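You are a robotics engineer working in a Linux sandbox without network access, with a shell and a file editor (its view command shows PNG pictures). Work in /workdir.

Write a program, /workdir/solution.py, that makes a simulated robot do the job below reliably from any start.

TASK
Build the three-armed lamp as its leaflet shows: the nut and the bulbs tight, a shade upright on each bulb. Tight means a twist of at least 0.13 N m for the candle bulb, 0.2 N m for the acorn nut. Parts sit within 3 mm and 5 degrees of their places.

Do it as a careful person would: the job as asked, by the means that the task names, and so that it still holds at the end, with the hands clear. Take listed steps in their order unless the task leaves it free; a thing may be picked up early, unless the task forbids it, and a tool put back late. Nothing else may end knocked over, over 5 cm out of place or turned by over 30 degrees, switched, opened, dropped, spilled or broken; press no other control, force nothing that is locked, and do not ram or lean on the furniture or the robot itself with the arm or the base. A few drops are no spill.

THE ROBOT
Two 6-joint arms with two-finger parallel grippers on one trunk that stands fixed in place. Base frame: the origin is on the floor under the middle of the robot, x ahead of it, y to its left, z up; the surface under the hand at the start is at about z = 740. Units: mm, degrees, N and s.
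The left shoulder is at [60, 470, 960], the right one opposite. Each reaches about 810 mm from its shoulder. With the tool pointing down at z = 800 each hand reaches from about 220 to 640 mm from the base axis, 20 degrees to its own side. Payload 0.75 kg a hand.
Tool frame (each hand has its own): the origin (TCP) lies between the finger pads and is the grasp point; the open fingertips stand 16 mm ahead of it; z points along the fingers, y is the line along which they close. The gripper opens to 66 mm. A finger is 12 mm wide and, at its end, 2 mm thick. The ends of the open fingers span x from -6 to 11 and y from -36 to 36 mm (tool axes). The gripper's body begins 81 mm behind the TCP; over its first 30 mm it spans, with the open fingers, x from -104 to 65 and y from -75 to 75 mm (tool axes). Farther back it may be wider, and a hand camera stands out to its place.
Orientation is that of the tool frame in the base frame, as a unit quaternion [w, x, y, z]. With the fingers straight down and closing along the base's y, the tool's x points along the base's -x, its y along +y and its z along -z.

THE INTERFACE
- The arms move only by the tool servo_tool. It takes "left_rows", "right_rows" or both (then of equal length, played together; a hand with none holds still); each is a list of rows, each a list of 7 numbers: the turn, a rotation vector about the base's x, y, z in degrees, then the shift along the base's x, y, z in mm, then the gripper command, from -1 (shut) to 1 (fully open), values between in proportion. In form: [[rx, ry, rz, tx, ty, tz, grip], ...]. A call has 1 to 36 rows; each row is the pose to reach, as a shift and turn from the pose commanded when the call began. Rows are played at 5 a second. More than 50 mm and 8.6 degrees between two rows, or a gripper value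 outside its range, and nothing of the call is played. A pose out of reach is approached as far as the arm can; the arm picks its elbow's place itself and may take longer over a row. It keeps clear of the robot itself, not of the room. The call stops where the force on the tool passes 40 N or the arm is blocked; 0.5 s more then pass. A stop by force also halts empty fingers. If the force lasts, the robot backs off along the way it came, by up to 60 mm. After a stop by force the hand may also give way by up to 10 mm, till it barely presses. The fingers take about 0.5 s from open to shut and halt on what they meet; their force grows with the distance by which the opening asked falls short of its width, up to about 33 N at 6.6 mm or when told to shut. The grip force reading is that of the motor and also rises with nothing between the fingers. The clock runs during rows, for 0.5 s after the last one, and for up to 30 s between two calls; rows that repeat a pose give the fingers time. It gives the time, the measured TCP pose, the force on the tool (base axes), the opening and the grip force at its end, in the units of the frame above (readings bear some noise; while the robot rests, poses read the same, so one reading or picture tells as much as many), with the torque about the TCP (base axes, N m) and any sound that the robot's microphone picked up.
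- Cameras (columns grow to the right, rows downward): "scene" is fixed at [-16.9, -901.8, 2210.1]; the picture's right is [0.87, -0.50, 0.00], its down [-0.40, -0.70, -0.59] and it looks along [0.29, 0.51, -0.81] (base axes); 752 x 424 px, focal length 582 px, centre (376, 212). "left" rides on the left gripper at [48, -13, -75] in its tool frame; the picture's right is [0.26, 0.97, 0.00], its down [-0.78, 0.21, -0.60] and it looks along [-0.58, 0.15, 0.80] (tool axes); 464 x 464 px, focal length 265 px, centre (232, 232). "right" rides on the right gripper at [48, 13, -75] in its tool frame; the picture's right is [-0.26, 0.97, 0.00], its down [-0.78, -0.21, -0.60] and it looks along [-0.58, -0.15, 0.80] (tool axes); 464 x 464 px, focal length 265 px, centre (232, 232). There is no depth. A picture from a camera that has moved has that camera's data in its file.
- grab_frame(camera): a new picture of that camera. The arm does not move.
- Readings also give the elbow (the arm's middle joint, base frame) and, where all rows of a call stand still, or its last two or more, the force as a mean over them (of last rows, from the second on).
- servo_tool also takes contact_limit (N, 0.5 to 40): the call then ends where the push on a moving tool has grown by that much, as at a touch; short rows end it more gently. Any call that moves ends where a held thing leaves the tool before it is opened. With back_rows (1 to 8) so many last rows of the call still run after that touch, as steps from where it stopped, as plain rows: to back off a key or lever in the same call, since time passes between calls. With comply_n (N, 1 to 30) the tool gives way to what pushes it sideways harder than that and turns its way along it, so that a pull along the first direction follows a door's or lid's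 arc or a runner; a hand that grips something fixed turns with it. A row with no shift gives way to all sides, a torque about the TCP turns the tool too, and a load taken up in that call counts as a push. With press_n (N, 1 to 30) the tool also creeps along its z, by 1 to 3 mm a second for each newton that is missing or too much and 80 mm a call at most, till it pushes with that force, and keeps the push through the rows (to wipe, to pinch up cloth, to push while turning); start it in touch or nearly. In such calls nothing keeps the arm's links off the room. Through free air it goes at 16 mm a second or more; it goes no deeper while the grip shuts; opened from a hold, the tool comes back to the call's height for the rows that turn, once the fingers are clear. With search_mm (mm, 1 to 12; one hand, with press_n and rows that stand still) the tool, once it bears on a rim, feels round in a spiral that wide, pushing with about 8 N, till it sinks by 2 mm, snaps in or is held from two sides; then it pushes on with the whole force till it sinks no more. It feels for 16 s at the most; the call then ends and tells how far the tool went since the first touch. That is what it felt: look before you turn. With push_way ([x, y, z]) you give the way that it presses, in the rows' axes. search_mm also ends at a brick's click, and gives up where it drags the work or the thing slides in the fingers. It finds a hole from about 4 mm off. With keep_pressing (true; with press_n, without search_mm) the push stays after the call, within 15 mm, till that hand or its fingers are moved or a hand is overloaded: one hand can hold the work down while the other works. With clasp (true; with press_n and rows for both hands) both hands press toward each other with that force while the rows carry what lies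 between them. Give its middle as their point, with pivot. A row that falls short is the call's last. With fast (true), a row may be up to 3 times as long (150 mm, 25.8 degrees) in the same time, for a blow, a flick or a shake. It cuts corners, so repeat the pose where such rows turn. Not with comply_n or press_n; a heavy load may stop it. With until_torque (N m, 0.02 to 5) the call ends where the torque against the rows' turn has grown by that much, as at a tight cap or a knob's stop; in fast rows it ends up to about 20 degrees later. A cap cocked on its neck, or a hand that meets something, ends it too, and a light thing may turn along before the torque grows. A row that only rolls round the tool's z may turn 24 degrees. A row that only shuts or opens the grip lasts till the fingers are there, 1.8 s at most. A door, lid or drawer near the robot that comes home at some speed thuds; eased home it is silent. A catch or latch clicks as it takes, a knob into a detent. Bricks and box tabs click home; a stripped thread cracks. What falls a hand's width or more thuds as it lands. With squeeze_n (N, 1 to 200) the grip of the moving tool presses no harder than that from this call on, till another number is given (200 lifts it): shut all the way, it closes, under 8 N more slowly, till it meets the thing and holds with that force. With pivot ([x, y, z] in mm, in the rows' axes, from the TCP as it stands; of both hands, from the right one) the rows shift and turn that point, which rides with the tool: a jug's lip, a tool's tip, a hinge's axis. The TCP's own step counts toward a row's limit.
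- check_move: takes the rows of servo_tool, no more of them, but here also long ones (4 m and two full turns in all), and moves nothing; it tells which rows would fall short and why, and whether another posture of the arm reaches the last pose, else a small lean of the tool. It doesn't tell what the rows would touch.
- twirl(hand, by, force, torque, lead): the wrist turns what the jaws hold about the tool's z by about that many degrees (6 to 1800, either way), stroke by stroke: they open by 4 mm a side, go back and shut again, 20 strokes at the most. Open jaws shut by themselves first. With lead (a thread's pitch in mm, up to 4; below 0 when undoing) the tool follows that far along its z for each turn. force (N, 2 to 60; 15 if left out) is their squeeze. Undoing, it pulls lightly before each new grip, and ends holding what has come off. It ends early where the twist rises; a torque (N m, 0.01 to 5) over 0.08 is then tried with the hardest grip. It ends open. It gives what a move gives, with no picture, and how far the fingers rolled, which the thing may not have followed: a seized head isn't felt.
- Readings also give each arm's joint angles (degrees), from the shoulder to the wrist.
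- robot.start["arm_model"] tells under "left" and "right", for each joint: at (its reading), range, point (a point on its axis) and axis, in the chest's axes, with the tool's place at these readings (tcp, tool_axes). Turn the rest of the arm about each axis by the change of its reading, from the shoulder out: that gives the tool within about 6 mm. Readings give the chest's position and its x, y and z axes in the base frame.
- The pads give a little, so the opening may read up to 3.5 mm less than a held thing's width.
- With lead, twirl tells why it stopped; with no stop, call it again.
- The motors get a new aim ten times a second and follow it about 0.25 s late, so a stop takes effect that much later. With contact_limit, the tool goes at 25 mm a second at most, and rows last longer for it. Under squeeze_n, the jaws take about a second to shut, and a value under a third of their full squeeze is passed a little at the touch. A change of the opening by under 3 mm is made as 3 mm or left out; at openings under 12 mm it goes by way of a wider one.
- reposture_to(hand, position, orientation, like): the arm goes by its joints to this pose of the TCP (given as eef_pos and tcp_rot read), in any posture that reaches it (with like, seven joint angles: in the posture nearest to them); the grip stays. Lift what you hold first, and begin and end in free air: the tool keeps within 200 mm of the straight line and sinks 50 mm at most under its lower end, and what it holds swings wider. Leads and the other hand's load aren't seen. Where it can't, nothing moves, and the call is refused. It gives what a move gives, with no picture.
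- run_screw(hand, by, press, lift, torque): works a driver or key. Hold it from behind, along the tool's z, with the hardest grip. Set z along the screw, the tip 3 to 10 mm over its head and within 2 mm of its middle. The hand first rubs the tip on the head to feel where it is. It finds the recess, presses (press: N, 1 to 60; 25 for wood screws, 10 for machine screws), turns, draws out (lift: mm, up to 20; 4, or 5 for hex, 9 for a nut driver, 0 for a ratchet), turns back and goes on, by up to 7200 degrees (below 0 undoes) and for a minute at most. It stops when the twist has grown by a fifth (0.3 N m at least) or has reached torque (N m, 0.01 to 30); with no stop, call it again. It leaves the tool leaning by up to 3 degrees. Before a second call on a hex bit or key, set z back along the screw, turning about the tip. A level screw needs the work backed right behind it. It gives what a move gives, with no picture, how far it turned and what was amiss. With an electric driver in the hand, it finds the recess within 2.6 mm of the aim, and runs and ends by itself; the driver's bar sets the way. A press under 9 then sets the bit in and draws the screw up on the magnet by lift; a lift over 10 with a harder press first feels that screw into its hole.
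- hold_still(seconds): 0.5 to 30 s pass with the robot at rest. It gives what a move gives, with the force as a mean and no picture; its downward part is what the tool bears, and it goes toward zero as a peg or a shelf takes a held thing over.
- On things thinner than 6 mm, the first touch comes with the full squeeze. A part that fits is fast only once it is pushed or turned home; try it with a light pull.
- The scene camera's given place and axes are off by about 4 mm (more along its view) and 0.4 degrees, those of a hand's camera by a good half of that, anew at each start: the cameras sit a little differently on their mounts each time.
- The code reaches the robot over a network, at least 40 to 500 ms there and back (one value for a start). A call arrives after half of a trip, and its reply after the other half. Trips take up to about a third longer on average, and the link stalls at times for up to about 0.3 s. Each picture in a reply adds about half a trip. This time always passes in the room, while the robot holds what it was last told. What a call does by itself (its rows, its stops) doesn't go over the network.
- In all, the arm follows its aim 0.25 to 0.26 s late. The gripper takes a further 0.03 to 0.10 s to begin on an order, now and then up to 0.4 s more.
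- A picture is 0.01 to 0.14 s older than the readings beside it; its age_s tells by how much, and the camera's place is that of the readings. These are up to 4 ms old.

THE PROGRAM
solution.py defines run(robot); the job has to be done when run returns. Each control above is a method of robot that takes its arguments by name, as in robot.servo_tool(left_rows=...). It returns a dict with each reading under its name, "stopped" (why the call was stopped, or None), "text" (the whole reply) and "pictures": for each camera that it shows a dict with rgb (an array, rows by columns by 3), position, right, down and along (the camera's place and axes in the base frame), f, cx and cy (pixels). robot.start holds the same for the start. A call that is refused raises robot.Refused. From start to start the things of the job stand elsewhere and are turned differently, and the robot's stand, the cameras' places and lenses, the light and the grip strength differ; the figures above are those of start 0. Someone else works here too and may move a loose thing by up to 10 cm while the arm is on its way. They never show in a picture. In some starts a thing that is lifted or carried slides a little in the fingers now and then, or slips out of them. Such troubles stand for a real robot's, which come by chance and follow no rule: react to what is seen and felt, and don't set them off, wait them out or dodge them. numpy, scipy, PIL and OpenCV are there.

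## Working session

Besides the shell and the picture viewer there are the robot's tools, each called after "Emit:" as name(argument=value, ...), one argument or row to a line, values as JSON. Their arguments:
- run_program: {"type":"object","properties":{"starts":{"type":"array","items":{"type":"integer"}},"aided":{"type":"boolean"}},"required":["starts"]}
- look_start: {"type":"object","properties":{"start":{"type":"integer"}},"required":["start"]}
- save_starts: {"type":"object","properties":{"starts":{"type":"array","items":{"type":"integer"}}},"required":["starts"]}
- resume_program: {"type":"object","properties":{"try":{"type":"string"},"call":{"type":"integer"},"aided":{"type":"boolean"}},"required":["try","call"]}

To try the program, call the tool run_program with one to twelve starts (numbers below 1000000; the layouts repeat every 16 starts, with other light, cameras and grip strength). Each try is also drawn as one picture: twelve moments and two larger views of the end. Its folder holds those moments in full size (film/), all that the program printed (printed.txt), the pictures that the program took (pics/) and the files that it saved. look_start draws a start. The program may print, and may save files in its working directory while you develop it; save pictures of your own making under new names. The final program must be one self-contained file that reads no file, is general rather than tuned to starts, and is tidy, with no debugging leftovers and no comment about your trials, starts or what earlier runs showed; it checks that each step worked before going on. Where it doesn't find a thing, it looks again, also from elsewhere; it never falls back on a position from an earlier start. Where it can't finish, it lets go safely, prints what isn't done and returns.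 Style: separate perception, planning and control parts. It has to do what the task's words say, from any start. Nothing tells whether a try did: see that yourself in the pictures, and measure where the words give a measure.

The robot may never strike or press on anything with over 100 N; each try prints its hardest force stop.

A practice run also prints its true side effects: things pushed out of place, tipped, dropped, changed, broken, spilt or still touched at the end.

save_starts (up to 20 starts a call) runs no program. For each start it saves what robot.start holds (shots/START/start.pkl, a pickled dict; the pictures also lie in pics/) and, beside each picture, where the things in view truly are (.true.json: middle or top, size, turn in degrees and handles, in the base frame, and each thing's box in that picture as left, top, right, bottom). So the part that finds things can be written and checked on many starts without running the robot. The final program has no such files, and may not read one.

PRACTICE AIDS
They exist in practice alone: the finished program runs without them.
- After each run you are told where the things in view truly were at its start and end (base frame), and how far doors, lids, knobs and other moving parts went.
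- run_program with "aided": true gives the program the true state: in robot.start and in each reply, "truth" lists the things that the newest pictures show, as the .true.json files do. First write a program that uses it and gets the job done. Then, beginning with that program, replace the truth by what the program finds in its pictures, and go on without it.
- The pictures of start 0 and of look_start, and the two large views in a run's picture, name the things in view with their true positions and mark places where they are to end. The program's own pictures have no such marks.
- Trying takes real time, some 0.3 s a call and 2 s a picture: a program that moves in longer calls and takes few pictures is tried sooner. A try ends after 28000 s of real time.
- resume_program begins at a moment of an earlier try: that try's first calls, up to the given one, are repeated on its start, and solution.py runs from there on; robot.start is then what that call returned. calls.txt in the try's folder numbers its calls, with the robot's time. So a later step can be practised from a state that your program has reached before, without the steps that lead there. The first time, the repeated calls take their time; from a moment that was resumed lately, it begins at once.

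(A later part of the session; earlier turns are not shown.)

```bash
cd /workdir && ls && ls src dev runs | head -150 && wc -l src/*.py && cat build.sh
```

```text
build.sh
dev
e1.py
e2.py
fitk.py
kin.py
lib.py
m.py
ml.py
par.sh
pics
runs
sfm.py
shots
solution.py
src
start0
t.py
tt.py
u.py
v
xlib.py
z.py
dev:
an3.py
arm.pkl
c.py
cal4.py
cal6.py
ck.py
cs.py
cs2.npy
cs2.py
cs3.py
det.py
dv.py
e3.py
e4.py
fitk2.py
fitk3.py
fix1.py
fix2.py
grip1.py
grip2.py
h.py
miss.py
models0.py
p1.py
site.py
survey_opt.py
t1.py
t2.py
t3.py
t4.py
tl.py
why.py

runs:
002_start0
003_start4
004_start4
005_start4
005_start8
006_start0
006_start1
006_start10
006_start11
006_start12
006_start2
006_start3
006_start5
006_start6
006_start7
006_start8
006_start9
007_start5
008_start5
008_start8
009_start5
010_start5
011_start5
012_start5
013_start5
014_start5
015_start5
016_start5
017_start5
018_start5
019_start5
020_start5
021_start5
022_start1
022_start13
022_start14
022_start15
022_start2
022_start4

src:
a_geometry.py
b_shapes.py
c_parts.py
d_pictures.py
e_fitting.py
f_finding.py
h_clearance.py
i_grasps.py
j_site.py
k_leaflet.py
m_control.py
p_cell.py
q_looking.py
r_handling.py
s_mounting.py
t_job.py
   196 src/a_geometry.py
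   261 src/b_shapes.py
    73 src/c_parts.py
   270 src/d_pictures.py
   138 src/e_fitting.py
   283 src/f_finding.py
   163 src/h_clearance.py
   218 src/i_grasps.py
   105 src/j_site.py
    39 src/k_leaflet.py
   201 src/m_control.py
    97 src/p_cell.py
    97 src/q_looking.py
   162 src/r_handling.py
   156 src/s_mounting.py
   168 src/t_job.py
  2627 total
#!/bin/bash
# build.sh [extra dev file]  -> solution.py ; lib.py always holds the sources alone
cd /workdir; cat src/[a-z]_*.py > lib.py; cat lib.py "$@" > solution.py
```

```bash
cd /workdir && cat src/a_geometry.py src/b_shapes.py src/c_parts.py
```

```text
"""Builds the three-armed lamp: arms, cover, nut, sleeves, bulbs and shades, in the leaflet's order.

The file runs from geometry and part models over perception, planning and control to the job.
Lengths are in mm, angles in degrees; a pose is a 4 x 4 matrix in the base frame.
"""
import functools
import itertools

import cv2
import numpy as np
from scipy import ndimage
from scipy.sparse.csgraph import dijkstra
from scipy.spatial import ConvexHull
from scipy.spatial.transform import Rotation

# ======================================================================================
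# Geometry
# ======================================================================================

X, Y, Z = np.eye(3)
TABLE_Z = 740.0
HANDS = ("left", "right")


def norm(v):
    return np.linalg.norm(v, axis=-1)


def unit(v):
    v = np.asarray(v, float)
    return v / np.maximum(norm(v), 1e-9)[..., None]


def dot(a, b):
    return np.sum(a * b, axis=-1)


def angle_between(a, b):
    return np.degrees(np.arccos(np.clip(dot(unit(a), unit(b)), -1, 1)))


def turn(vector):
    """Rotation matrices from rotation vectors."""
    vector = np.array(vector, float)
    matrices = Rotation.from_rotvec(vector.reshape(-1, 3), degrees=True).as_matrix()
    return matrices.reshape(vector.shape + (3,))


def turn_vector(R):
    vectors = Rotation.from_matrix(np.reshape(R, (-1, 3, 3))).as_rotvec(degrees=True)
    return vectors.reshape(np.shape(R)[:-1])


def about(axis, angles):
    """Rotations by these angles about one unit axis."""
    a = np.radians(angles)[..., None, None]
    cross = np.cross(np.eye(3), axis)
    return np.eye(3) + np.sin(a) * cross + (1 - np.cos(a)) * (cross @ cross)


def turn_onto(a, b):
    """The shortest rotation that takes direction a to direction b."""
    axis = np.cross(a, b)
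    if norm(axis) < 1e-9:
        axis = np.cross(a, X if abs(unit(a)[0]) < 0.9 else Y)
    return turn(unit(axis) * angle_between(a, b))


def pose(position=(0, 0, 0), R=np.eye(3)):
    position, R = np.asarray(position, float), np.asarray(R, float)
    T = np.zeros(np.broadcast_shapes(position.shape[:-1], R.shape[:-2]) + (4, 4))
    T[..., :3, :3], T[..., :3, 3], T[..., 3, 3] = R, position, 1
    return T


def pos(T):
    return T[..., :3, 3]


def rot(T):
    return T[..., :3, :3]


def axis_z(T):
    return T[..., :3, 2]


def inverse(T):
    back = np.swapaxes(rot(T), -1, -2)
    return pose(-(back @ pos(T)[..., None])[..., 0], back)


def apply(T, points):
    """Points (n x 3) moved by one pose, or by each pose of a stack."""
    return points @ np.swapaxes(rot(T), -1, -2) + pos(T)[..., None, :]


def shifted(T, shift):
    return pose(pos(T) + shift, rot(T))


def nudged(T, step):
    """T turned about its own origin by step[:3] and shifted by step[3:], in the outer axes."""
    return pose(pos(T) + step[..., 3:], turn(step[..., :3]) @ rot(T))


def difference(A, B):
    """The step that nudges B onto A."""
    return np.concatenate([turn_vector(rot(A) @ np.swapaxes(rot(B), -1, -2)), pos(A) - pos(B)], -1)


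def frame(z, y):
    """Rotations with the given z axis, and a y axis as near to the given one as may be."""
    z = unit(z)
    x = unit(np.cross(y, z))
    return np.stack([x, np.cross(z, x), np.broadcast_to(z, x.shape)], -1)


def heading(angles, rise=0.0):
    a, e = np.broadcast_arrays(np.radians(angles), np.radians(rise))
    return np.stack([np.cos(a) * np.cos(e), np.sin(a) * np.cos(e), np.sin(e)], -1)


def azimuth(v):
    return np.degrees(np.arctan2(v[..., 1], v[..., 0]))


def wrap(angles):
    return (angles + 180) % 360 - 180


def motion_jacobian(levers):
    """How points at these levers from a body's origin move with the body's step."""
    J = np.zeros((len(levers), 3, 6))
    J[:, :, :3] = np.radians(np.cross(np.eye(3)[None], levers[:, None]).transpose(0, 2, 1))
    J[:, :, 3:] = np.eye(3)
    return J


# ======================================================================================
# Kinematics
# ======================================================================================

class Kinematics:
    """One arm: its joints' geometry, and the zero offsets that part true from read angles."""

    LIMITS = np.array([[-175, 175], [-104, 70], [2, 178], [-175, 175], [10, 126], [-175, 175.0]])
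    UPPER = np.array([59.6, 0, 300.0])
    FORE = 300.0
    HAND = 199.7

    def __init__(self, hand):
        side = 1 if hand == "left" else -1
        self.shoulder = np.array([60.0, 470.0 * side, 960.0])
        self.signs = np.array([-side, 1, 1, -side, 1, -side], float)
        self.offsets = np.zeros(6)

    def links(self, joints, true=True):
        """Elbow, wrist and tool pose for joint readings."""
        a = (joints + self.offsets * true) * self.signs
        base = about(Z, a[..., 0])
        elbow = self.shoulder + base @ about(Y, a[..., 1]) @ self.UPPER
        fore = base @ about(Y, a[..., 1] + a[..., 2])
        wrist = elbow + fore[..., 2] * self.FORE
        R = fore @ about(Z, a[..., 3]) @ about(Y, a[..., 4]) @ about(Z, a[..., 5])
        return elbow, wrist, pose(wrist + R[..., 2] * self.HAND, R)

    def tool(self, joints, true=True):
        return self.links(joints, true)[2]

    def jacobian(self, joints, seat=np.eye(4), true=True):
        """How a frame that rides on the tool moves with the joints."""
        return difference(self.tool(joints + np.eye(6) / 100, true) @ seat, self.tool(joints, true) @ seat).T * 100

    def solve(self, T, true=True):
        """Joint readings for tool poses, with the wrist bent forward; NaN out of reach."""
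        w = pos(T) - axis_z(T) * self.HAND - self.shoulder
        upper = norm(self.UPPER)
        crank = np.arctan2(self.UPPER[0], self.UPPER[2])
        cosine = (dot(w, w) - upper ** 2 - self.FORE ** 2) / (2 * upper * self.FORE)
        bend = np.arccos(np.clip(cosine, -1, 1))
        lean = np.arctan2(norm(w[..., :2]), w[..., 2])
        lean = lean - np.arctan2(self.FORE * np.sin(bend), upper + self.FORE * np.cos(bend))
        arm = np.stack([azimuth(w), np.degrees(lean - crank), np.degrees(bend + crank)], -1)
        fore = about(Z, arm[..., 0]) @ about(Y, arm[..., 1] + arm[..., 2])
        M = np.swapaxes(fore, -1, -2) @ rot(T)
        wrist = np.degrees(np.stack([np.arctan2(M[..., 1, 2], M[..., 0, 2]),
                                     np.arccos(np.clip(M[..., 2, 2], -1, 1)),
                                     np.arctan2(M[..., 2, 1], -M[..., 2, 0])], -1))
        joints = wrap(np.concatenate([arm, wrist], -1) * self.signs - self.offsets * true)
        return np.where(np.abs(cosine)[..., None] > 1, np.nan, joints)

    def room(self, joints):
        """Degrees left to the nearest joint end or to a stretched elbow; negative beyond."""
        left = np.minimum(joints - self.LIMITS[:, 0], self.LIMITS[:, 1] - joints).min(-1)
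        return np.nan_to_num(np.minimum(left, (joints[..., 2] - 20) / 2), nan=-99)


# ======================================================================================
# Shapes: distances for clearance and sight lines, edges for matching with pictures
# ======================================================================================

BRASS, DARK, WHITE, RED, WOOD, CLOTH = COLOURS = range(6)


def polyline_distance(points, line):
    best = np.full(points.shape[:-1], np.inf)
    for a, b in zip(line[:-1], line[1:]):
        along = np.clip(dot(points - a, b - a) / max(dot(b - a, b - a), 1e-9), 0, 1)
        best = np.minimum(best, norm(points - a - along[..., None] * (b - a)))
    return best


def spread(a, b, gap):
    """Evenly spaced points inside the segment from a to b."""
    count = max(1, round(float(norm(b - a)) / gap))
    return a + np.outer((np.arange(count) + 0.5) / count, b - a)


class Field:
    """A function of the plane, tabulated round an outline and continued outward like a distance."""

    def __init__(self, outline, function):
        self.low, self.high = outline.min(0) - 20, outline.max(0) + 20
        self.cell = max(0.25, (self.high - self.low).max() / 500)
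        axes = [np.arange(a, b + 2 * self.cell, self.cell) for a, b in zip(self.low, self.high)]
        self.values = function(np.stack(np.meshgrid(*axes, indexing="ij"), -1)).astype(np.float32)

    def __call__(self, u, v):
        cu, cv = np.clip(u, self.low[0], self.high[0]), np.clip(v, self.low[1], self.high[1])
        i = ((cu - self.low[0]) / self.cell + 0.5).astype(np.intp)
        j = ((cv - self.low[1]) / self.cell + 0.5).astype(np.intp)
        return np.hypot(self.values[i, j], np.hypot(u - cu, v - cv)) * np.sign(self.values[i, j])


class Turned:
    """A profile of (radius, height) corners, anticlockwise, swept round a z axis.

    With `square` it is swept round a rectangle whose half sides exceed the radius by that pair.
    """

    def __init__(self, material, profile, place=pose(), square=None):
        self.material, self.place, self.square = material, place, square
        self.profile = np.array(profile, float)
        self.field = None
        sides = np.diff(self.profile, axis=0)
        self.normals = unit(np.stack([sides[:, 1], -sides[:, 0]], -1))

    def _signed_distance(self, points):
        mirrored = np.stack([np.abs(points[..., 0]), points[..., 1]], -1)
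        inside = np.zeros(points.shape[:-1], bool)
        for a, b in zip(self.profile, np.roll(self.profile, -1, 0)):
            if a[1] != b[1]:
                crossing = a[0] + (mirrored[..., 1] - a[1]) * (b[0] - a[0]) / (b[1] - a[1])
                inside ^= ((a[1] > mirrored[..., 1]) != (b[1] > mirrored[..., 1])) & (mirrored[..., 0] < crossing)
        return np.maximum(polyline_distance(mirrored, self.profile), 1e-3) * np.where(inside, -1, 1)

    def distance(self, points):
        if self.field is None:
            self.field = Field(self.profile, self._signed_distance)
        p = (points - pos(self.place)) @ rot(self.place)
        if self.square is None:
            return self.field(np.hypot(p[..., 0], p[..., 1]), p[..., 2])
        u, v = np.abs(p[..., 0]) - self.square[0], np.abs(p[..., 1]) - self.square[1]
        return self.field(np.maximum(np.maximum(u, v), 0), p[..., 2])

    def _circle(self, radius, height, gap):
        """Points round the axis, with the level outward direction at each."""
        if self.square is None:
            out = heading(np.linspace(0, 360, max(8, int(6.3 * radius / gap)), endpoint=False))
            return out * radius + Z * height, out
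        half = np.array([radius + self.square[0], radius + self.square[1], 0])
        sides = [(spread((o + np.cross(Z, o)) * half, (o - np.cross(Z, o)) * half, gap), o) for o in (X, Y, -X, -Y)]
        return (np.vstack([p for p, _ in sides]) + Z * height,
                np.vstack([np.tile(o, (len(p), 1)) for p, o in sides]))

    def surface(self, gap):
        """Points on the surface, and its normals there."""
        points, normals = [], []
        for a, b, n in zip(self.profile[:-1], self.profile[1:], self.normals):
            for radius, height in spread(a, b, gap):
                circle, out = self._circle(radius, height, gap)
                points.append(circle)
                normals.append(out * n[0] + Z * n[1])
        return apply(self.place, np.vstack(points)), np.vstack(normals) @ rot(self.place).T

    def edges(self, eye, gap):
        """Rows of point, tangent and the normals of the two faces, for the edges seen from the eye."""
        eye = (eye - pos(self.place)) @ rot(self.place)
        rows = [np.zeros((0, 4, 3))]
        closed = np.allclose(self.profile[0], self.profile[-1])
        for k in range(0 if closed else 1, len(self.profile) - 1):
            before, after = self.normals[k - 1], self.normals[k]
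            circle, out = self._circle(*self.profile[k], gap)
            n1, n2 = out * before[0] + Z * before[1], out * after[0] + Z * after[1]
            shown = (dot(before, after) < 0.85) | (dot(eye - circle, n1) * dot(eye - circle, n2) < 0)
            rows.append(np.stack([circle, np.cross(Z, out), n1, n2], 1)[shown])
        for a, b, n in zip(self.profile[:-1], self.profile[1:], self.normals):
            if n[0] > 0.05:
                rows += self._lengthwise_edges(a, b, n, eye, gap)
        rows = np.vstack(rows) @ rot(self.place).T
        rows[:, 0] += pos(self.place)
        return rows

    def _lengthwise_edges(self, a, b, n, eye, gap):
        if self.square is None:
            cosine = (dot(a, n) - eye[2] * n[1]) / max(norm(eye[:2]) * n[0], 1e-9)
            if abs(cosine) >= 0.98:
                return []
            outs = heading(azimuth(eye) + np.degrees(np.arccos(cosine)) * np.array([1, -1]))
            lines = [(o * a[0], o * b[0], o, o) for o in outs]
        else:
            extra = np.array([*self.square, 0])
            lines = [((o + t) * (a[0] + extra), (o + t) * (b[0] + extra), o, t) for o in (X, -X) for t in (Y, -Y)]
        rows = []
        for start, end, o1, o2 in lines:
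            start, end = start + Z * a[1], end + Z * b[1]
            rest = [unit(end - start), o1 * n[0] + Z * n[1], o2 * n[0] + Z * n[1]]
            rows.append(np.array([[point, *rest] for point in spread(start, end, gap)]))
        return rows


class Tube:
    """A round tube along a line of (x, z) points."""

    def __init__(self, material, line, radius):
        self.material, self.line, self.radius = material, np.array(line, float), radius
        self.field = None

    def distance(self, points):
        if self.field is None:
            self.field = Field(self.line, lambda p: np.maximum(polyline_distance(p, self.line), 1e-3))
        return np.hypot(self.field(points[..., 0], points[..., 2]), points[..., 1]) - self.radius

    def _core(self, gap):
        line = np.insert(self.line, 1, 0, axis=1)
        pieces = [(spread(a, b, gap), unit(b - a)) for a, b in zip(line[:-1], line[1:])]
        return np.vstack([p for p, _ in pieces]), np.vstack([np.tile(t, (len(p), 1)) for p, t in pieces])

    def surface(self, gap):
        core, along = self._core(gap)
        normals = np.vstack([np.cross(along, Y) * c + Y * s for c, s, _ in heading(np.arange(0, 360, 60))])
        core = np.vstack([np.tile(core, (6, 1)), np.insert(self.line[[0, -1]], 1, 0, axis=1)])
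        normals = np.vstack([normals, -along[0], along[-1]])
        return core + normals * self.radius, normals

    def edges(self, eye, gap):
        core, along = self._core(gap)
        side = unit(np.cross(along, eye - core))
        return np.vstack([np.stack([core + s * self.radius, along, s, s], 1) for s in (side, -side)])


class Hull:
    """The convex hull of some corners."""

    def __init__(self, material, corners):
        self.material, self.hull = material, ConvexHull(np.array(corners, float))
        self.planes = np.unique(self.hull.equations.round(6), axis=0)

    def distance(self, points):
        return (points @ self.planes[:, :3].T + self.planes[:, 3]).max(-1)

    def surface(self, gap):
        points, normals = [], []
        for corners, plane in zip(self.hull.points[self.hull.simplices], self.hull.equations):
            n = int(norm(corners - np.roll(corners, 1, 0)).max() / gap) + 1
            points.append(np.array([(i, j, n - i - j) for i in range(n + 1) for j in range(n + 1 - i)]) @ corners / n)
            normals.append(np.tile(plane[:3], (len(points[-1]), 1)))
        return np.vstack(points), np.vstack(normals)


def box(material, xs, ys, zs):
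    return Hull(material, list(itertools.product(xs, ys, zs)))


def thinned(points, gap):
    """Indices of points, taken farthest first, such that no point is farther than `gap` from them."""
    chosen, distances = [], norm(points - points.mean(0)) + 1e3
    while distances.max() > gap:
        chosen.append(distances.argmax())
        distances = np.minimum(distances, norm(points - points[chosen[-1]]))
    return np.array(chosen)


def block(material, low, high, place=pose()):
    low, high = np.array(low, float), np.array(high, float)
    half = (high - low) / 2
    r = min(half[:2])
    profile = [(0, -half[2]), (r, -half[2]), (r, half[2]), (0, half[2])]
    return Turned(material, profile, place @ pose((low + high) / 2), square=(half[0] - r, half[1] - r))


def ring(material, radius, height, thickness):
    return Turned(material, heading(np.arange(0, 361, 30))[:, :2] * thickness + [radius, height])


class Shape:
    """A rigid thing made of pieces, with points `gap` apart on its skin.

    `round_` says that a turn about its z axis changes nothing; `wall` is how thin its walls are.
    """

    def __init__(self, name, pieces, round_=False, gap=7.0, wall=3.5):
        self.name, self.pieces, self.round, self.gap, self.wall = name, pieces, round_, gap, wall
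        samples = [piece.surface(gap / 2) for piece in pieces]
        self.points = np.vstack([p for p, _ in samples])
        self.normals = np.vstack([n for _, n in samples])
        self.materials = np.concatenate([np.full(len(p), piece.material) for (p, _), piece in zip(samples, pieces)])
        self.middle = (self.points.min(0) + self.points.max(0)) / 2
        self.radius = norm(self.points - self.middle).max() + 2
        outer = np.nonzero(self.distance(self.points + self.normals) > 0)[0]
        kept = outer[thinned(self.points[outer], gap)]
        self.points, self.normals, self.materials = self.points[kept], self.normals[kept], self.materials[kept]

    def distance(self, points):
        return np.minimum.reduce([piece.distance(points) for piece in self.pieces])

    def edges(self, eye, gap):
        """Points, tangents, outward directions, whether each lies on an outline, and materials."""
        parts = [piece.edges(eye, gap) for piece in self.pieces]
        materials = np.concatenate([np.full(len(rows), piece.material) for rows, piece in zip(parts, self.pieces)])
        point, tangent, n1, n2 = np.vstack(parts).transpose(1, 0, 2)
        sight = unit(eye - point)
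        facing = np.stack([dot(sight, n1), dot(sight, n2)])
        shown = facing.max(0) > -0.12
        outline = facing.min(0) < 0.08
        return point[shown], tangent[shown], unit(n1 + n2)[shown], outline[shown], materials[shown]


class Thing:
    """A shape at a pose. `quality` tells how well that suited the pictures; `riders` are mounted on it."""

    def __init__(self, shape, T):
        self.shape, self.T, self.quality, self.riders = shape, T, 1.0, []

    def move_to(self, T):
        for rider in self.riders:
            rider.move_to(T @ inverse(self.T) @ rider.T)
        self.T = T

    @property
    def family(self):
        """The thing and all that it carries."""
        return [self] + [thing for rider in self.riders for thing in rider.family]

    @property
    def middle(self):
        return apply(self.T, self.shape.middle[None])[0]

    def distance(self, points, within):
        """Distances of points from the thing, cut off at `within`."""
        result = np.full(points.shape[:-1], float(within))
        offset = points - self.middle
        near = np.einsum("...i,...i", offset, offset) < (self.shape.radius + within) ** 2
        if near.any():
            result[near] = np.minimum(within, self.shape.distance((points[near] - pos(self.T)) @ rot(self.T)))
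        return result


# ======================================================================================
# The lamp's parts, the fixtures on the table, and the robot's own shape
# ======================================================================================

SOCKETS = pose(R=about(Z, [0, 120, 240])) @ pose([20, 0, 94.7])
HOLDER = pose([90, 0, 8.1])

COLUMN = Shape("column", [
    Turned(BRASS, [(0, 0), (69.5, 0), (69.5, 6.7), (45.8, 12), (24.9, 17.5), (19, 22), (11.15, 34.2), (16.1, 46.5),
                   (15.6, 50.4), (11, 58.9), (30.9, 67.8), (30.9, 70.75), (10.95, 70.75), (10.95, 94.7), (3.9, 94.7),
                   (3.9, 132), (0, 132)]),
    *(Turned(BRASS, [(0, -24), (9.04, -24), (9.04, 0), (6.26, 0), (5.3, -2), (5.3, -22), (0, -22)], socket, (0, 0))
      for socket in SOCKETS)])

ARM = Shape("arm", [
    Turned(BRASS, [(0, -20.4), (4.3, -20.4), (5.05, -19.5), (5.05, 0), (0, 0)], square=(0, 0)),
    block(BRASS, [-6.55, -6.56, 0], [15.5, 6.56, 13.7]),
    Tube(BRASS, [(15.5, 6.9), (28.2, 6.9), (35.4, 2.2), (43.2, -18.8), (51.8, -26.5), (81.2, -26.7), (90.2, -16.5),
                 (90, 1.7)], 4.23),
    Turned(BRASS, [(0, -6.4), (5, -6.4), (23, -2.5), (23, 0), (0, 0)], HOLDER),
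    Turned(DARK, [(0, 0), (10.34, 0), (10.34, 48), (7.2, 48), (7.2, 30), (0, 30)], HOLDER)], gap=5.0)

COVER = Shape("cover", [
    Turned(BRASS, [(4.46, 0), (25.8, 0), (25.8, 9.1), (17.5, 12.5), (6.2, 15.9), (4.46, 15.9), (4.46, 0)])], True, 5.0)

NUT = Shape("nut", [
    Turned(BRASS, [(0, 14), (4.33, 14), (4.33, 0), (10.6, 0), (12.3, 4), (12.2, 17.9), (8.4, 27), (1.75, 35.85),
                   (0, 35.85)])], True, 4.0)

SLEEVE = Shape("sleeve", [Turned(WHITE, [(10.73, 0), (14, 0), (14, 47.8), (10.73, 47.8), (10.73, 0)])], True, 5.0, 2.2)
SLEEVE_FLIP = pose(Z * 47.8, about(X, 180))

BULB = Shape("bulb", [
    Turned(WHITE, [(0, 0), (3.6, 0), (6.7, 3), (6.7, 16.7), (10.9, 22), (15.6, 31), (17.67, 42), (16.66, 53),
                   (12.7, 68), (6.5, 82), (2.8, 87.7), (0, 89)])], True, 5.0)

SHADE = Shape("shade", [
    Turned(RED, [(48, 2.5), (50, 2.5), (27.9, 72.5), (25.9, 72.5)]), ring(WOOD, 50.2, 1.6, 1.6), ring(WOOD, 26.6, 73.6, 1.6),
    ring(BRASS, 11.9, 59.4, 1.1), ring(BRASS, 19.1, 30, 1.1)], True, 8.0, 1.2)
SPOKE = np.array([[13, 0, 60.5], [25.5, 0, 72.5]])

HOLDER_ON_PAN = Shape("holder", [Turned(piece.material, piece.profile) for piece in ARM.pieces[3:]], True, 5.0)

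ARM_RACK = Shape("arm rack", [
    block(WOOD, [-72, -99.6, 0], [71.5, 99.6, 15]), block(WOOD, [-61.8, -99.6, 15], [-34.2, 99.6, 29.4]),
    *(Turned(WOOD, [(0, 29.4), (14.1, 29.4), (14.1, 53.6), (5.5, 53.6), (5.5, 32), (0, 32)], pose([-48, y, 0]), (0, 0))
      for y in (-66, 0, 66))], gap=12.0)

BULB_RACK = Shape("bulb rack", [block(WOOD, [-94.7, -30, 0], [94.7, 30, 21.5])], gap=10.0)

SLEEVE_BOARD = Shape("sleeve board", [
    block(WOOD, [-84.5, -25, 0], [84.5, 25, 11]),
    *(Turned(WOOD, [(0, 11), (8.1, 11), (8.1, 25.6), (0, 25.6)], pose([x, 0, 0])) for x in (-58, 0, 58))], gap=10.0)

LEAFLET = Shape("leaflet", [
    block(WHITE, [0, -209.5, 0], [3, 209.5, 297], pose([0, 0, 3.6], about(Y, 30))),
    block(WHITE, [0, -209.5, 0], [220, 209.5, 3])], gap=25.0)

FINGER_CORNERS = np.array([(x, y, z) for z, xs, ys in [(16, (-2.5, 8.5), (0, 2.5)), (-47, (-22, 29), (0, 17)),
                                                      (-68, (-20, 25), (0, 22))] for x in xs for y in ys], float)
FINGERS = [Shape("finger", [Hull(DARK, FINGER_CORNERS * [1, side, 1])], gap=7.0) for side in (1, -1)]
PALM = Shape("palm", [
    box(DARK, (-22, 26), (-75, 75), (-68, -128)), box(DARK, (-32, 26), (-28, 28), (-128, -200)),
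    box(DARK, (-110, -60), (-22, 22), (-92, -140)), box(DARK, (-70, -22), (-14, 14), (-110, -152)),
    box(DARK, (26, 66), (-27, 27), (-73, -108))], gap=13.0)
LINK = Shape("link", [Tube(DARK, [(0, 0), (0, 300)], 36)], gap=30.0)
TRUNK = Shape("trunk", [box(DARK, (-200, 180), (-620, 620), (500, 832))], gap=200.0)


def fingers(tool, opening):
    return [Thing(shape, tool @ pose(Y * side * opening / 2)) for shape, side in zip(FINGERS, (1, -1))]
```

```bash
cd /workdir && cat src/d_pictures.py src/e_fitting.py
```

```text
# ======================================================================================
# Perception: pictures, and where they were taken from
# ======================================================================================

def blur(image, sigma):
    return cv2.GaussianBlur(image, (0, 0), sigma)


def sample(image, uv):
    uv = uv.astype(np.float32)
    flat = uv.reshape(-1, uv.shape[-2], 2)
    values = cv2.remap(image, flat[..., 0], flat[..., 1], cv2.INTER_LINEAR, borderMode=cv2.BORDER_REPLICATE)
    return values.reshape(uv.shape[:-1] + image.shape[2:])


def flattened(image, H, shape):
    return cv2.warpPerspective(image, H, shape[::-1], flags=cv2.INTER_LINEAR | cv2.WARP_INVERSE_MAP)


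def ramp(values, zero, one):
    return np.clip((values - zero) / (one - zero), 0, 1)


def log_colour(rgb, sigma):
    """Log blue and red against green, and log green."""
    logs = np.log(blur(rgb.astype(np.float32), sigma) + 4)
    return logs[..., 2] - logs[..., 1], logs[..., 0] - logs[..., 1], logs[..., 1]


class Camera:
    """A hand camera: its seat on the tool, and the table's colour as it sees it."""

    def __init__(self, hand, kinematics):
        side = 1 if hand == "left" else -1
        axes = frame([-0.5755, 0.1542 * side, 0.8032], [-0.7758, 0.2079 * side, -0.5958])
        self.hand, self.kinematics = hand, kinematics
        self.nominal = pose([47.6, -12.7 * side, -75.3], axes)
        self.mount = self.nominal.copy()
        self.colours = []

    def place(self, joints):
        return self.kinematics.tool(joints) @ self.mount

    def table_colour(self, rgb):
        blue, red, light = log_colour(rgb[::3, ::3], 0.7)
        table = (blue > 0.1) & (blue > red) & (light > 3.9)
        if table.mean() > 0.15 or table.any() and not self.colours:
            self.colours.append([np.median(channel[table]) for channel in (blue, red, light)])
        return np.median(self.colours, 0)


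class Picture:
    """A hand camera's picture with its pose, its colour classes and what the own fingers hide."""

    def __init__(self, camera, data, joints, opening):
        self.camera, self.rgb, self.opening = camera, data["rgb"], opening
        self.focal, self.centre = data["f"], np.array([data["cx"], data["cy"]]) - 0.5
        self.size = np.array(self.rgb.shape[1::-1])
        told = pose(data["position"], frame(data["along"], data["down"]))
        self.joints = camera.kinematics.solve(told @ inverse(camera.nominal), true=False)
        if np.isnan(self.joints).any():
            self.joints = joints
        self.T = camera.place(self.joints)
        self.colour = blur(self.rgb.astype(np.float32), 0.6)
        self.classes = self._classify(camera.table_colour(self.rgb))
        self.fingers = self._finger_mask()

    @property
    def tool(self):
        return self.T @ inverse(self.camera.mount)

    def _classify(self, table):
        """For each material a layer that tells, from 0 to 255, how well each pixel's colour suits it."""
        blue, red, light = (channel - level for channel, level in zip(log_colour(self.rgb, 0.8), table))
        warm = red + blue / 3
        pale = ramp(blue, -0.09, -0.15) * ramp(blue, -0.68, -0.52) * ramp(red, 0.26, 0.16)
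        layers = {BRASS: ramp(blue, -0.52, -0.72) * ramp(red, 0.7, 0.5) * ramp(light, -1.6, -1.1),
                  DARK: pale * ramp(light - blue, -0.05, -0.4),
                  WHITE: pale * ramp(light + blue, -1.3, -0.7) * ramp(light - 2 * blue, 0.0, 0.25) * ramp(warm, -0.055, -0.09),
                  RED: ramp(red, 0.25, 0.45) * ramp(blue, -0.55, -0.35),
                  WOOD: pale * ramp(blue, -0.26, -0.34) * ramp(warm, -0.11, -0.08),
                  CLOTH: ramp(blue, -0.17, -0.10) * ramp(red, 0.16, 0.08) * ramp(light, -1.4, -1.0)}
        return np.array([layers[material] * 255 for material in COLOURS], np.uint8)

    def _finger_mask(self):
        mask = np.zeros(self.rgb.shape[:2], np.uint8)
        for finger in fingers(pose(), self.opening):
            local = apply(inverse(self.camera.mount) @ finger.T, finger.shape.pieces[0].hull.points)
            uv = local[:, :2] / np.maximum(local[:, 2:], 4) * self.focal + self.centre
            cv2.fillConvexPoly(mask, cv2.convexHull(np.round(uv).astype(np.int32)), 1)
        return cv2.dilate(mask, np.ones((9, 9), np.uint8)) > 0

    def project(self, points):
        """Pixels and depths."""
        local = (points - pos(self.T)) @ rot(self.T)
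        return local[..., :2] / np.maximum(local[..., 2:], 1) * self.focal + self.centre, local[..., 2]

    def sees(self, points, margin=3):
        """Pixels of the points, and whether they are in the picture and clear of the fingers."""
        uv, depth = self.project(points)
        inside = (depth > 15) & (uv > margin).all(-1) & (uv < self.size - 1 - margin).all(-1)
        pixels = np.clip(uv + 0.5, 0, self.size - 1).astype(np.intp)
        return pixels, inside & ~self.fingers[pixels[..., 1], pixels[..., 0]]

    def cover(self, things):
        """For each material, the pixels on which the things have it, hidden or not."""
        layers = np.zeros(self.classes.shape, np.uint8)
        for thing in things:
            uv, depth = self.project(apply(thing.T, thing.shape.points))
            radii = (0.7 * thing.shape.gap * self.focal / np.maximum(depth, 30) + 1.5).astype(int)
            near = (depth > 30) & (np.abs(uv - self.centre).max(1) < self.centre[0] + radii)
            for (u, v), radius, material in zip(uv[near].round().astype(int).tolist(), radii[near].tolist(), thing.shape.materials[near]):
                cv2.circle(layers[material], (u, v), radius, 1, -1)
        return layers

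    def plan_view(self, corner, cell, shape):
        """The map from the cells of a level grid (rows along x) to pixels, and the cells' depths."""
        lens = np.array([[self.focal, 0, self.centre[0]], [0, self.focal, self.centre[1]], [0, 0, 1]])
        H = lens @ rot(self.T).T @ np.column_stack([Y * cell, X * cell, corner - pos(self.T)])
        return H, (H[2, 0] * np.arange(shape[1]) + H[2, 1] * np.arange(shape[0])[:, None] + H[2, 2]).astype(np.float32)

    def rays(self, uv):
        return np.concatenate([(uv - self.centre) / self.focal, np.ones(uv.shape[:-1] + (1,))], -1) @ rot(self.T).T

    def on_level(self, uv, height=TABLE_Z):
        rays = self.rays(uv)
        return pos(self.T) + rays * ((height - self.T[2, 3]) / rays[..., 2:])


class Grain:
    """The table's colour grain seen from straight above; it ties pictures to each other."""

    CORNER = np.array([150.0, -780.0])
    EXTENT = np.array([870.0, 1560.0])

    def __init__(self, cell, values, weights):
        self.cell, self.values, self.weights = cell, values, weights

    @classmethod
    def of(cls, picture, cell):
        shape = tuple((cls.EXTENT / cell).astype(int))
        H, depth = picture.plan_view(np.append(cls.CORNER, TABLE_Z), cell, shape)
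        table = (picture.classes[CLOTH] > 127) & (picture.colour[..., 2] < 250) & (picture.colour[..., 1] > 35)
        table = cv2.erode(cv2.morphologyEx(table.astype(np.uint8), cv2.MORPH_CLOSE, np.ones((3, 3))), np.ones((9, 9)))
        footprint = np.maximum(depth ** 2 / np.float32(picture.focal * (picture.T[2, 3] - TABLE_Z)), 0.8)
        mask = ((flattened(table.astype(np.float32), H, shape) > 0.99) & (depth > 10) & (footprint < 3.4)).astype(np.float32)
        tint = flattened(log_colour(picture.rgb, 0.9)[0], H, shape) * mask
        fine, coarse = (blur(tint, s) / (blur(mask, s) + 1e-4) for s in (1.0, 4.7))
        return cls(cell, (fine - coarse) * mask, mask / footprint ** 2)

    @classmethod
    def merged(cls, grains):
        weights = sum(g.weights for g in grains)
        return cls(grains[0].cell, sum(g.values * g.weights for g in grains) / (weights + 1e-6), weights)

    def matches(self, other, reach, half=13, step=17):
        """Pairs of table points, here and in the other grain, that look alike."""
        both = ((self.weights > 0) & (other.weights > 0)).astype(np.float32)
        if both[::8, ::8].sum() < 20:
            return np.zeros((0, 2, 3))
        r = int(np.ceil(reach / self.cell))
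        wide = np.pad(other.values, r + half)
        filled = cv2.boxFilter(both, -1, (2 * half + 1,) * 2, borderType=cv2.BORDER_CONSTANT)
        pairs = []
        for i, j in np.argwhere(filled[half:-half:step, half:-half:step] > 0.72) * step + half:
            patch = self.values[i - half:i + half + 1, j - half:j + half + 1]
            C = cv2.matchTemplate(wide[i:i + 2 * (r + half) + 1, j:j + 2 * (r + half) + 1], patch, cv2.TM_CCORR_NORMED)
            a, b = np.unravel_index(C.argmax(), C.shape)
            if C[a, b] < 0.6 or min(a, b) == 0 or max(a, b) == 2 * r:
                continue
            N = C[a - 1:a + 2, b - 1:b + 2].astype(float)
            skew = (N[0, 2] + N[2, 0] - N[0, 0] - N[2, 2]) / 4
            curve = np.array([[2 * N[1, 1] - N[0, 1] - N[2, 1], skew], [skew, 2 * N[1, 1] - N[1, 0] - N[1, 2]]])
            if np.linalg.eigvalsh(curve)[0] > 0.004:
                peak = np.linalg.solve(curve, [(N[2, 1] - N[0, 1]) / 2, (N[1, 2] - N[1, 0]) / 2])
                pairs.append([[i, j], np.array([i + a - r, j + b - r]) + peak])
        flat = np.reshape(pairs, (-1, 2, 2)) * self.cell + self.CORNER
        return np.concatenate([flat, np.full(flat.shape[:2] + (1,), TABLE_Z)], -1)


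def ground_jacobian(picture, points):
    """How the table points under fixed pixels move with the camera's step."""
    levers = points - pos(picture.T)
    J = motion_jacobian(levers)
    return J[:, :2] - (levers[:, :2] / levers[:, 2:])[:, :, None] * J[:, 2:]


class Calibration:
    """Finds the joints' zero offsets and the cameras' seats from pictures that share table grain."""

    PRIOR = np.array([1.0, 1.0, 1.0, 2.5, 4.0, 3.0, 0.3, 0.3, 0.3, 1.8, 1.8, 1.8])
    PLAY = np.array([0.07, 0.07, 0.07, 0.35, 0.35, 0.35])

    def __init__(self, cameras):
        self.cameras = cameras
        self.values = np.zeros((2, 12))
        self.grain = None

    def _adopt(self):
        for hand, values in zip(HANDS, self.values):
            camera = self.cameras[hand]
            camera.kinematics.offsets = values[:6].copy()
            camera.mount = nudged(camera.nominal, values[6:])

    def _prediction(self, picture):
        """The camera's pose by the joints, and how it changes with that hand's twelve values."""
        camera, steps = picture.camera, np.eye(6) * 0.01
        T = camera.place(picture.joints)
        varied = [camera.place(picture.joints + steps), camera.kinematics.tool(picture.joints) @ nudged(camera.mount, steps)]
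        return T, difference(np.concatenate(varied), T).T / 0.01

    def _adjust(self, pictures, links, noise):
        count = 24 + 6 * len(pictures)
        for round_ in range(9):
            H, g = np.zeros((count, count)), np.zeros(count)
            H[:24, :24] = np.diag(np.tile(self.PRIOR, 2) ** -2.0)
            g[:24] = H[:24, :24] @ self.values.ravel()

            def add(columns, J, residuals, weights):
                H[np.ix_(columns, columns)] += J.T @ (J * weights[:, None])
                g[columns] += J.T @ (residuals * weights)

            own = [24 + 6 * k + np.arange(6) for k in range(len(pictures))]
            for picture, columns in zip(pictures, own):
                T, J = self._prediction(picture)
                gap = difference(picture.T, T)
                shared = 12 * HANDS.index(picture.camera.hand) + np.arange(12)
                add(np.r_[columns, shared], np.hstack([np.eye(6), -J]), gap, 1 / (self.PLAY ** 2 + gap ** 2 / 6))
            scale = noise * max(1, 8 * 0.55 ** round_)
            for i, j, uv_i, uv_j in links:
                a, b = pictures[i].on_level(uv_i), pictures[j].on_level(uv_j)
                J = np.concatenate([ground_jacobian(pictures[i], (a + b) / 2), -ground_jacobian(pictures[j], (a + b) / 2)], 2)
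                weights = 0.5 / (scale ** 2 + norm(a - b) ** 2)
                add(np.r_[own[i], own[j]], J.reshape(-1, 12), (a - b)[:, :2].ravel(), np.repeat(weights, 2))
            step = -np.linalg.solve(H, g)
            self.values += step[:24].reshape(2, 12)
            self._adopt()
            for picture, columns in zip(pictures, own):
                picture.T = nudged(picture.T, step[columns])
        self.doubt = np.sqrt(np.diag(np.linalg.inv(H))[:24]).reshape(2, 12)

    def solve(self, pictures):
        passes = [(2.6, 65, 4.0), (1.5, 22, 1.5)] * (self.grain is None) + [(1.5, 6, 0.7), (1.5, 4, 0.6)]
        for cell, reach, noise in passes:
            grains = [Grain.of(picture, cell) for picture in pictures]
            links = []
            for i, j in itertools.combinations(range(len(pictures)), 2):
                pairs = grains[i].matches(grains[j], reach)
                if len(pairs) >= 3:
                    links.append((i, j, pictures[i].project(pairs[:, 0])[0], pictures[j].project(pairs[:, 1])[0]))
            self._adjust(pictures, links, noise)
        self.grain = Grain.merged([Grain.of(picture, 1.5) for picture in pictures])

    def register(self, picture):
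        """Refine a picture's pose against the table's grain; returns how many patches agree."""
        pairs = Grain.of(picture, 1.5).matches(self.grain, 7)
        if len(pairs) < 5:
            return 0
        uv, told = picture.project(pairs[:, 0])[0], picture.T
        for scale in (3, 1.5, 0.8, 0.6, 0.6):
            gaps = (picture.on_level(uv) - pairs[:, 1])[:, :2]
            J = ground_jacobian(picture, pairs[:, 1]).reshape(-1, 6)
            weights = np.repeat(1 / (scale ** 2 + norm(gaps) ** 2), 2)
            drift = difference(picture.T, told)
            prior = 1 / (2 * self.PLAY ** 2 + drift ** 2 / 6)
            H = J.T @ (J * weights[:, None]) + np.diag(prior)
            picture.T = nudged(picture.T, -np.linalg.solve(H, J.T @ (gaps.ravel() * weights) + prior * drift))
        return int((norm(gaps) < 1.2).sum())


# ======================================================================================
# Perception: fitting a shape's edges to pictures
# ======================================================================================

def hidden(points, eye, things):
    """Which points the things hide from the eye."""
    ways, lengths = unit(eye - points), norm(eye - points)
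    blocked = np.zeros(len(points), bool)
    for thing in things:
        along = dot(thing.middle - points, ways)
        half = np.sqrt(np.maximum(thing.shape.radius ** 2 - norm(thing.middle - points) ** 2 + along ** 2, 0))
        first, last = np.maximum(along - half, 2), np.minimum(along + half, lengths - 10)
        near = (first < last) & ~blocked
        if near.any():
            steps = np.linspace(first[near], last[near], int((last - first)[near].max() / thing.shape.wall) + 2).T
            blocked[near] = thing.distance(points[near, None] + ways[near, None] * steps[..., None], 1).min(1) < -0.35
    return blocked


class Sighting:
    """The edges that a thing should show in one picture, and where the picture has them."""

    def __init__(self, thing, picture, others=(), carrier=np.eye(4)):
        self.picture, self.carrier = picture, carrier
        placed = Thing(thing.shape, carrier @ thing.T)
        eye = apply(inverse(placed.T), pos(picture.T)[None])[0]
        self.scale = picture.focal / norm(eye - thing.shape.middle)
        columns = thing.shape.edges(eye, max(1.5, 4.5 / self.scale))
        points = apply(placed.T, columns[0])
        keep = picture.sees(points, 6)[1] & (points[:, 2] > TABLE_Z - 3)
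        keep[keep] = ~hidden(points[keep], pos(picture.T), [placed, *others])
        self.points, self.tangents, self.outward, self.outline, self.materials = (c[keep] for c in columns)
        self.reach = self.targets = self.normals = self.strength = None

    def search(self, T, reach):
        """Look across each edge for the step in colour that suits it best: `reach` pixels far, more if close by."""
        picture, T = self.picture, self.carrier @ T
        reach = self.reach = 2 + (reach - 2) * np.clip(self.scale, 1, 3)
        uv, along, out = (picture.project(apply(T, self.points + d))[0] for d in (0, self.tangents * 0.2, self.outward * 0.2))
        along = unit(along - uv)
        normals = along[:, ::-1] * [1, -1]
        normals *= np.where(dot(normals, out - uv) < 0, -1, 1)[:, None]
        offsets = np.arange(-2 * np.ceil(reach) - 6, 2 * np.ceil(reach) + 7) / 2
        lines = uv[:, None] + normals[:, None] * offsets[:, None]
        colour = sum(sample(picture.colour, lines + along[:, None] * s) for s in (-1.2, 0, 1.2)) / 3
        slope = norm(np.gradient(colour, axis=1)) * 2
        contrast = norm(np.gradient(np.log(colour + 12), axis=1)) * 2
        own = np.zeros(lines.shape[:2], np.float32)
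        for material in np.unique(self.materials):
            rows = self.materials == material
            own[rows] = sample(picture.classes[material], lines[rows]) / 255
        inner, outer = np.roll(own, 4, 1), np.roll(own, -4, 1)
        score = contrast / (contrast + 0.12) * (0.25 + 0.75 * inner)
        score *= np.where(self.outline[:, None], 1 - 0.45 * outer, 0.8)
        score *= (slope >= np.roll(slope, 1, 1)) & (slope > np.roll(slope, -1, 1)) & (np.abs(offsets) <= reach)
        best = np.clip((score * np.exp(-(offsets / reach) ** 2)).argmax(1), 1, len(offsets) - 2)
        rows = np.arange(len(uv))
        before, peak, after = (slope[rows, best + k] for k in (-1, 0, 1))
        found = offsets[best] + np.clip((after - before) / np.maximum(2 * peak - before - after, 1e-6), -1, 1) / 4
        self.normals, self.targets = normals, dot(uv, normals) + found
        self.strength = ramp(score[rows, best], 0.08, 0.4)

    def residuals(self, T):
        """Pixel gaps, and how they change as the edge points move."""
        picture = self.picture
        points = apply(self.carrier @ T, self.points)
        uv, depth = picture.project(points)
        slant = dot(self.normals, uv - picture.centre)[:, None]
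        gradient = np.hstack([self.normals * picture.focal, -slant]) / np.maximum(depth, 1)[:, None] @ rot(picture.T).T
        return dot(uv, self.normals) - self.targets, gradient, points


class Fit:
    """A fitted pose, with the number of edge points expected in each picture and the share that was found."""

    def __init__(self, T, shares, counts):
        self.T, self.shares, self.counts = T, np.array(shares), np.array(counts)
        self.share = float(self.shares @ self.counts / max(self.counts.sum(), 1))


def fit_pose(thing, pictures, others=(), slack=(6.0, 6.0), reaches=(10, 6, 3.5, 2, 2), carriers=None):
    """Fit a thing to pictures. `slack` is the doubt in its turn and place: two or six numbers.

    With `carriers`, the thing's pose counts from a frame that stood at these poses for the pictures.
    """
    slack = np.repeat(slack, 6 // len(slack)) ** -2.0
    carriers = [np.eye(4)] * len(pictures) if carriers is None else carriers
    start, T = thing.T @ pose(thing.shape.middle), thing.T
    sightings = []
    for stage, reach in enumerate(reaches):
        if stage % 2 == 0 and (stage < len(reaches) - 1 or not stage):
            sightings = [Sighting(Thing(thing.shape, T), p, others, c) for p, c in zip(pictures, carriers)]
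        usable = [s for s in sightings if len(s.points) > 5]
        for sighting in usable:
            sighting.search(T, reach)
        for narrowing in (2.5, 4, 4):
            centred = T @ pose(thing.shape.middle)
            H, g = np.diag(slack), slack * difference(centred, start)
            for s in usable:
                gaps, gradient, points = s.residuals(T)
                levers = apply(inverse(s.carrier), points) - pos(centred)
                J = np.einsum("ni,nij->nj", gradient @ rot(s.carrier), motion_jacobian(levers))
                weights = s.strength / ((s.reach / narrowing) ** 2 + gaps ** 2) / 4
                H, g = H + J.T @ (J * weights[:, None]), g + J.T @ (gaps * weights)
            T = nudged(centred, -np.linalg.solve(H, g)) @ pose(-thing.shape.middle)
    shares = [float(np.mean(s.strength * ramp(np.abs(s.residuals(T)[0]), 1.6, 0.8))) if len(s.points) > 5 else 0.0
              for s in sightings]
    return Fit(T, shares, [len(s.points) for s in sightings])


def best_fit(shape, starts, pictures, others, slack, carriers=None):
    """Fit a shape from each of several poses, and finish the fit that suits the pictures best."""
    rough = [fit_pose(Thing(shape, T), pictures[:4], others, slack, (9, 6, 3), carriers) for T in starts]
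    T = max(rough, key=lambda fit: fit.share).T
    return fit_pose(Thing(shape, T), pictures, others, slack, (4, 3, 2, 2), carriers)


def fit_sockets(column, pictures, others):
    """Find how a column is turned, once its place is known."""
    turned = [Thing(COLUMN, T) for T in column.T @ pose(R=about(Z, np.arange(-60, 60, 10)))]
    best = max((fit_pose(thing, pictures[:3], others, (0.1, 0.1, 8, 0.3, 0.3, 0.2), (3,)) for thing in turned), key=lambda fit: fit.share)
    return fit_pose(Thing(COLUMN, best.T), pictures, others, (0.2, 0.2, 8, 2, 2, 0.6), (3, 2, 2))


def fit_spokes(shade, pictures):
    """The shade's pose, turned so that one of its three bright spokes lies along its x."""
    poses = shade.T @ pose(R=about(Z, np.arange(0, 360, 4)))
    points = apply(poses, spread(*SPOKE, 2.5)).reshape(-1, 3)
    total, count = np.zeros(len(points)), np.zeros(len(points))
    for picture in pictures:
        seen = picture.sees(points)[1] & ~hidden(points, pos(picture.T), [shade])
        if seen.any():
            light = np.log(sample(picture.colour, picture.project(points)[0][None])[0, :, 0] + 25)
            total, count = total + seen * (light - np.median(light[seen])), count + seen
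    scores = total.reshape(3, 30, -1).sum((0, 2)) / (count.reshape(3, 30, -1).sum((0, 2)) + 5)
    return poses[ndimage.gaussian_filter1d(scores, 1, mode="wrap").argmax()]
```

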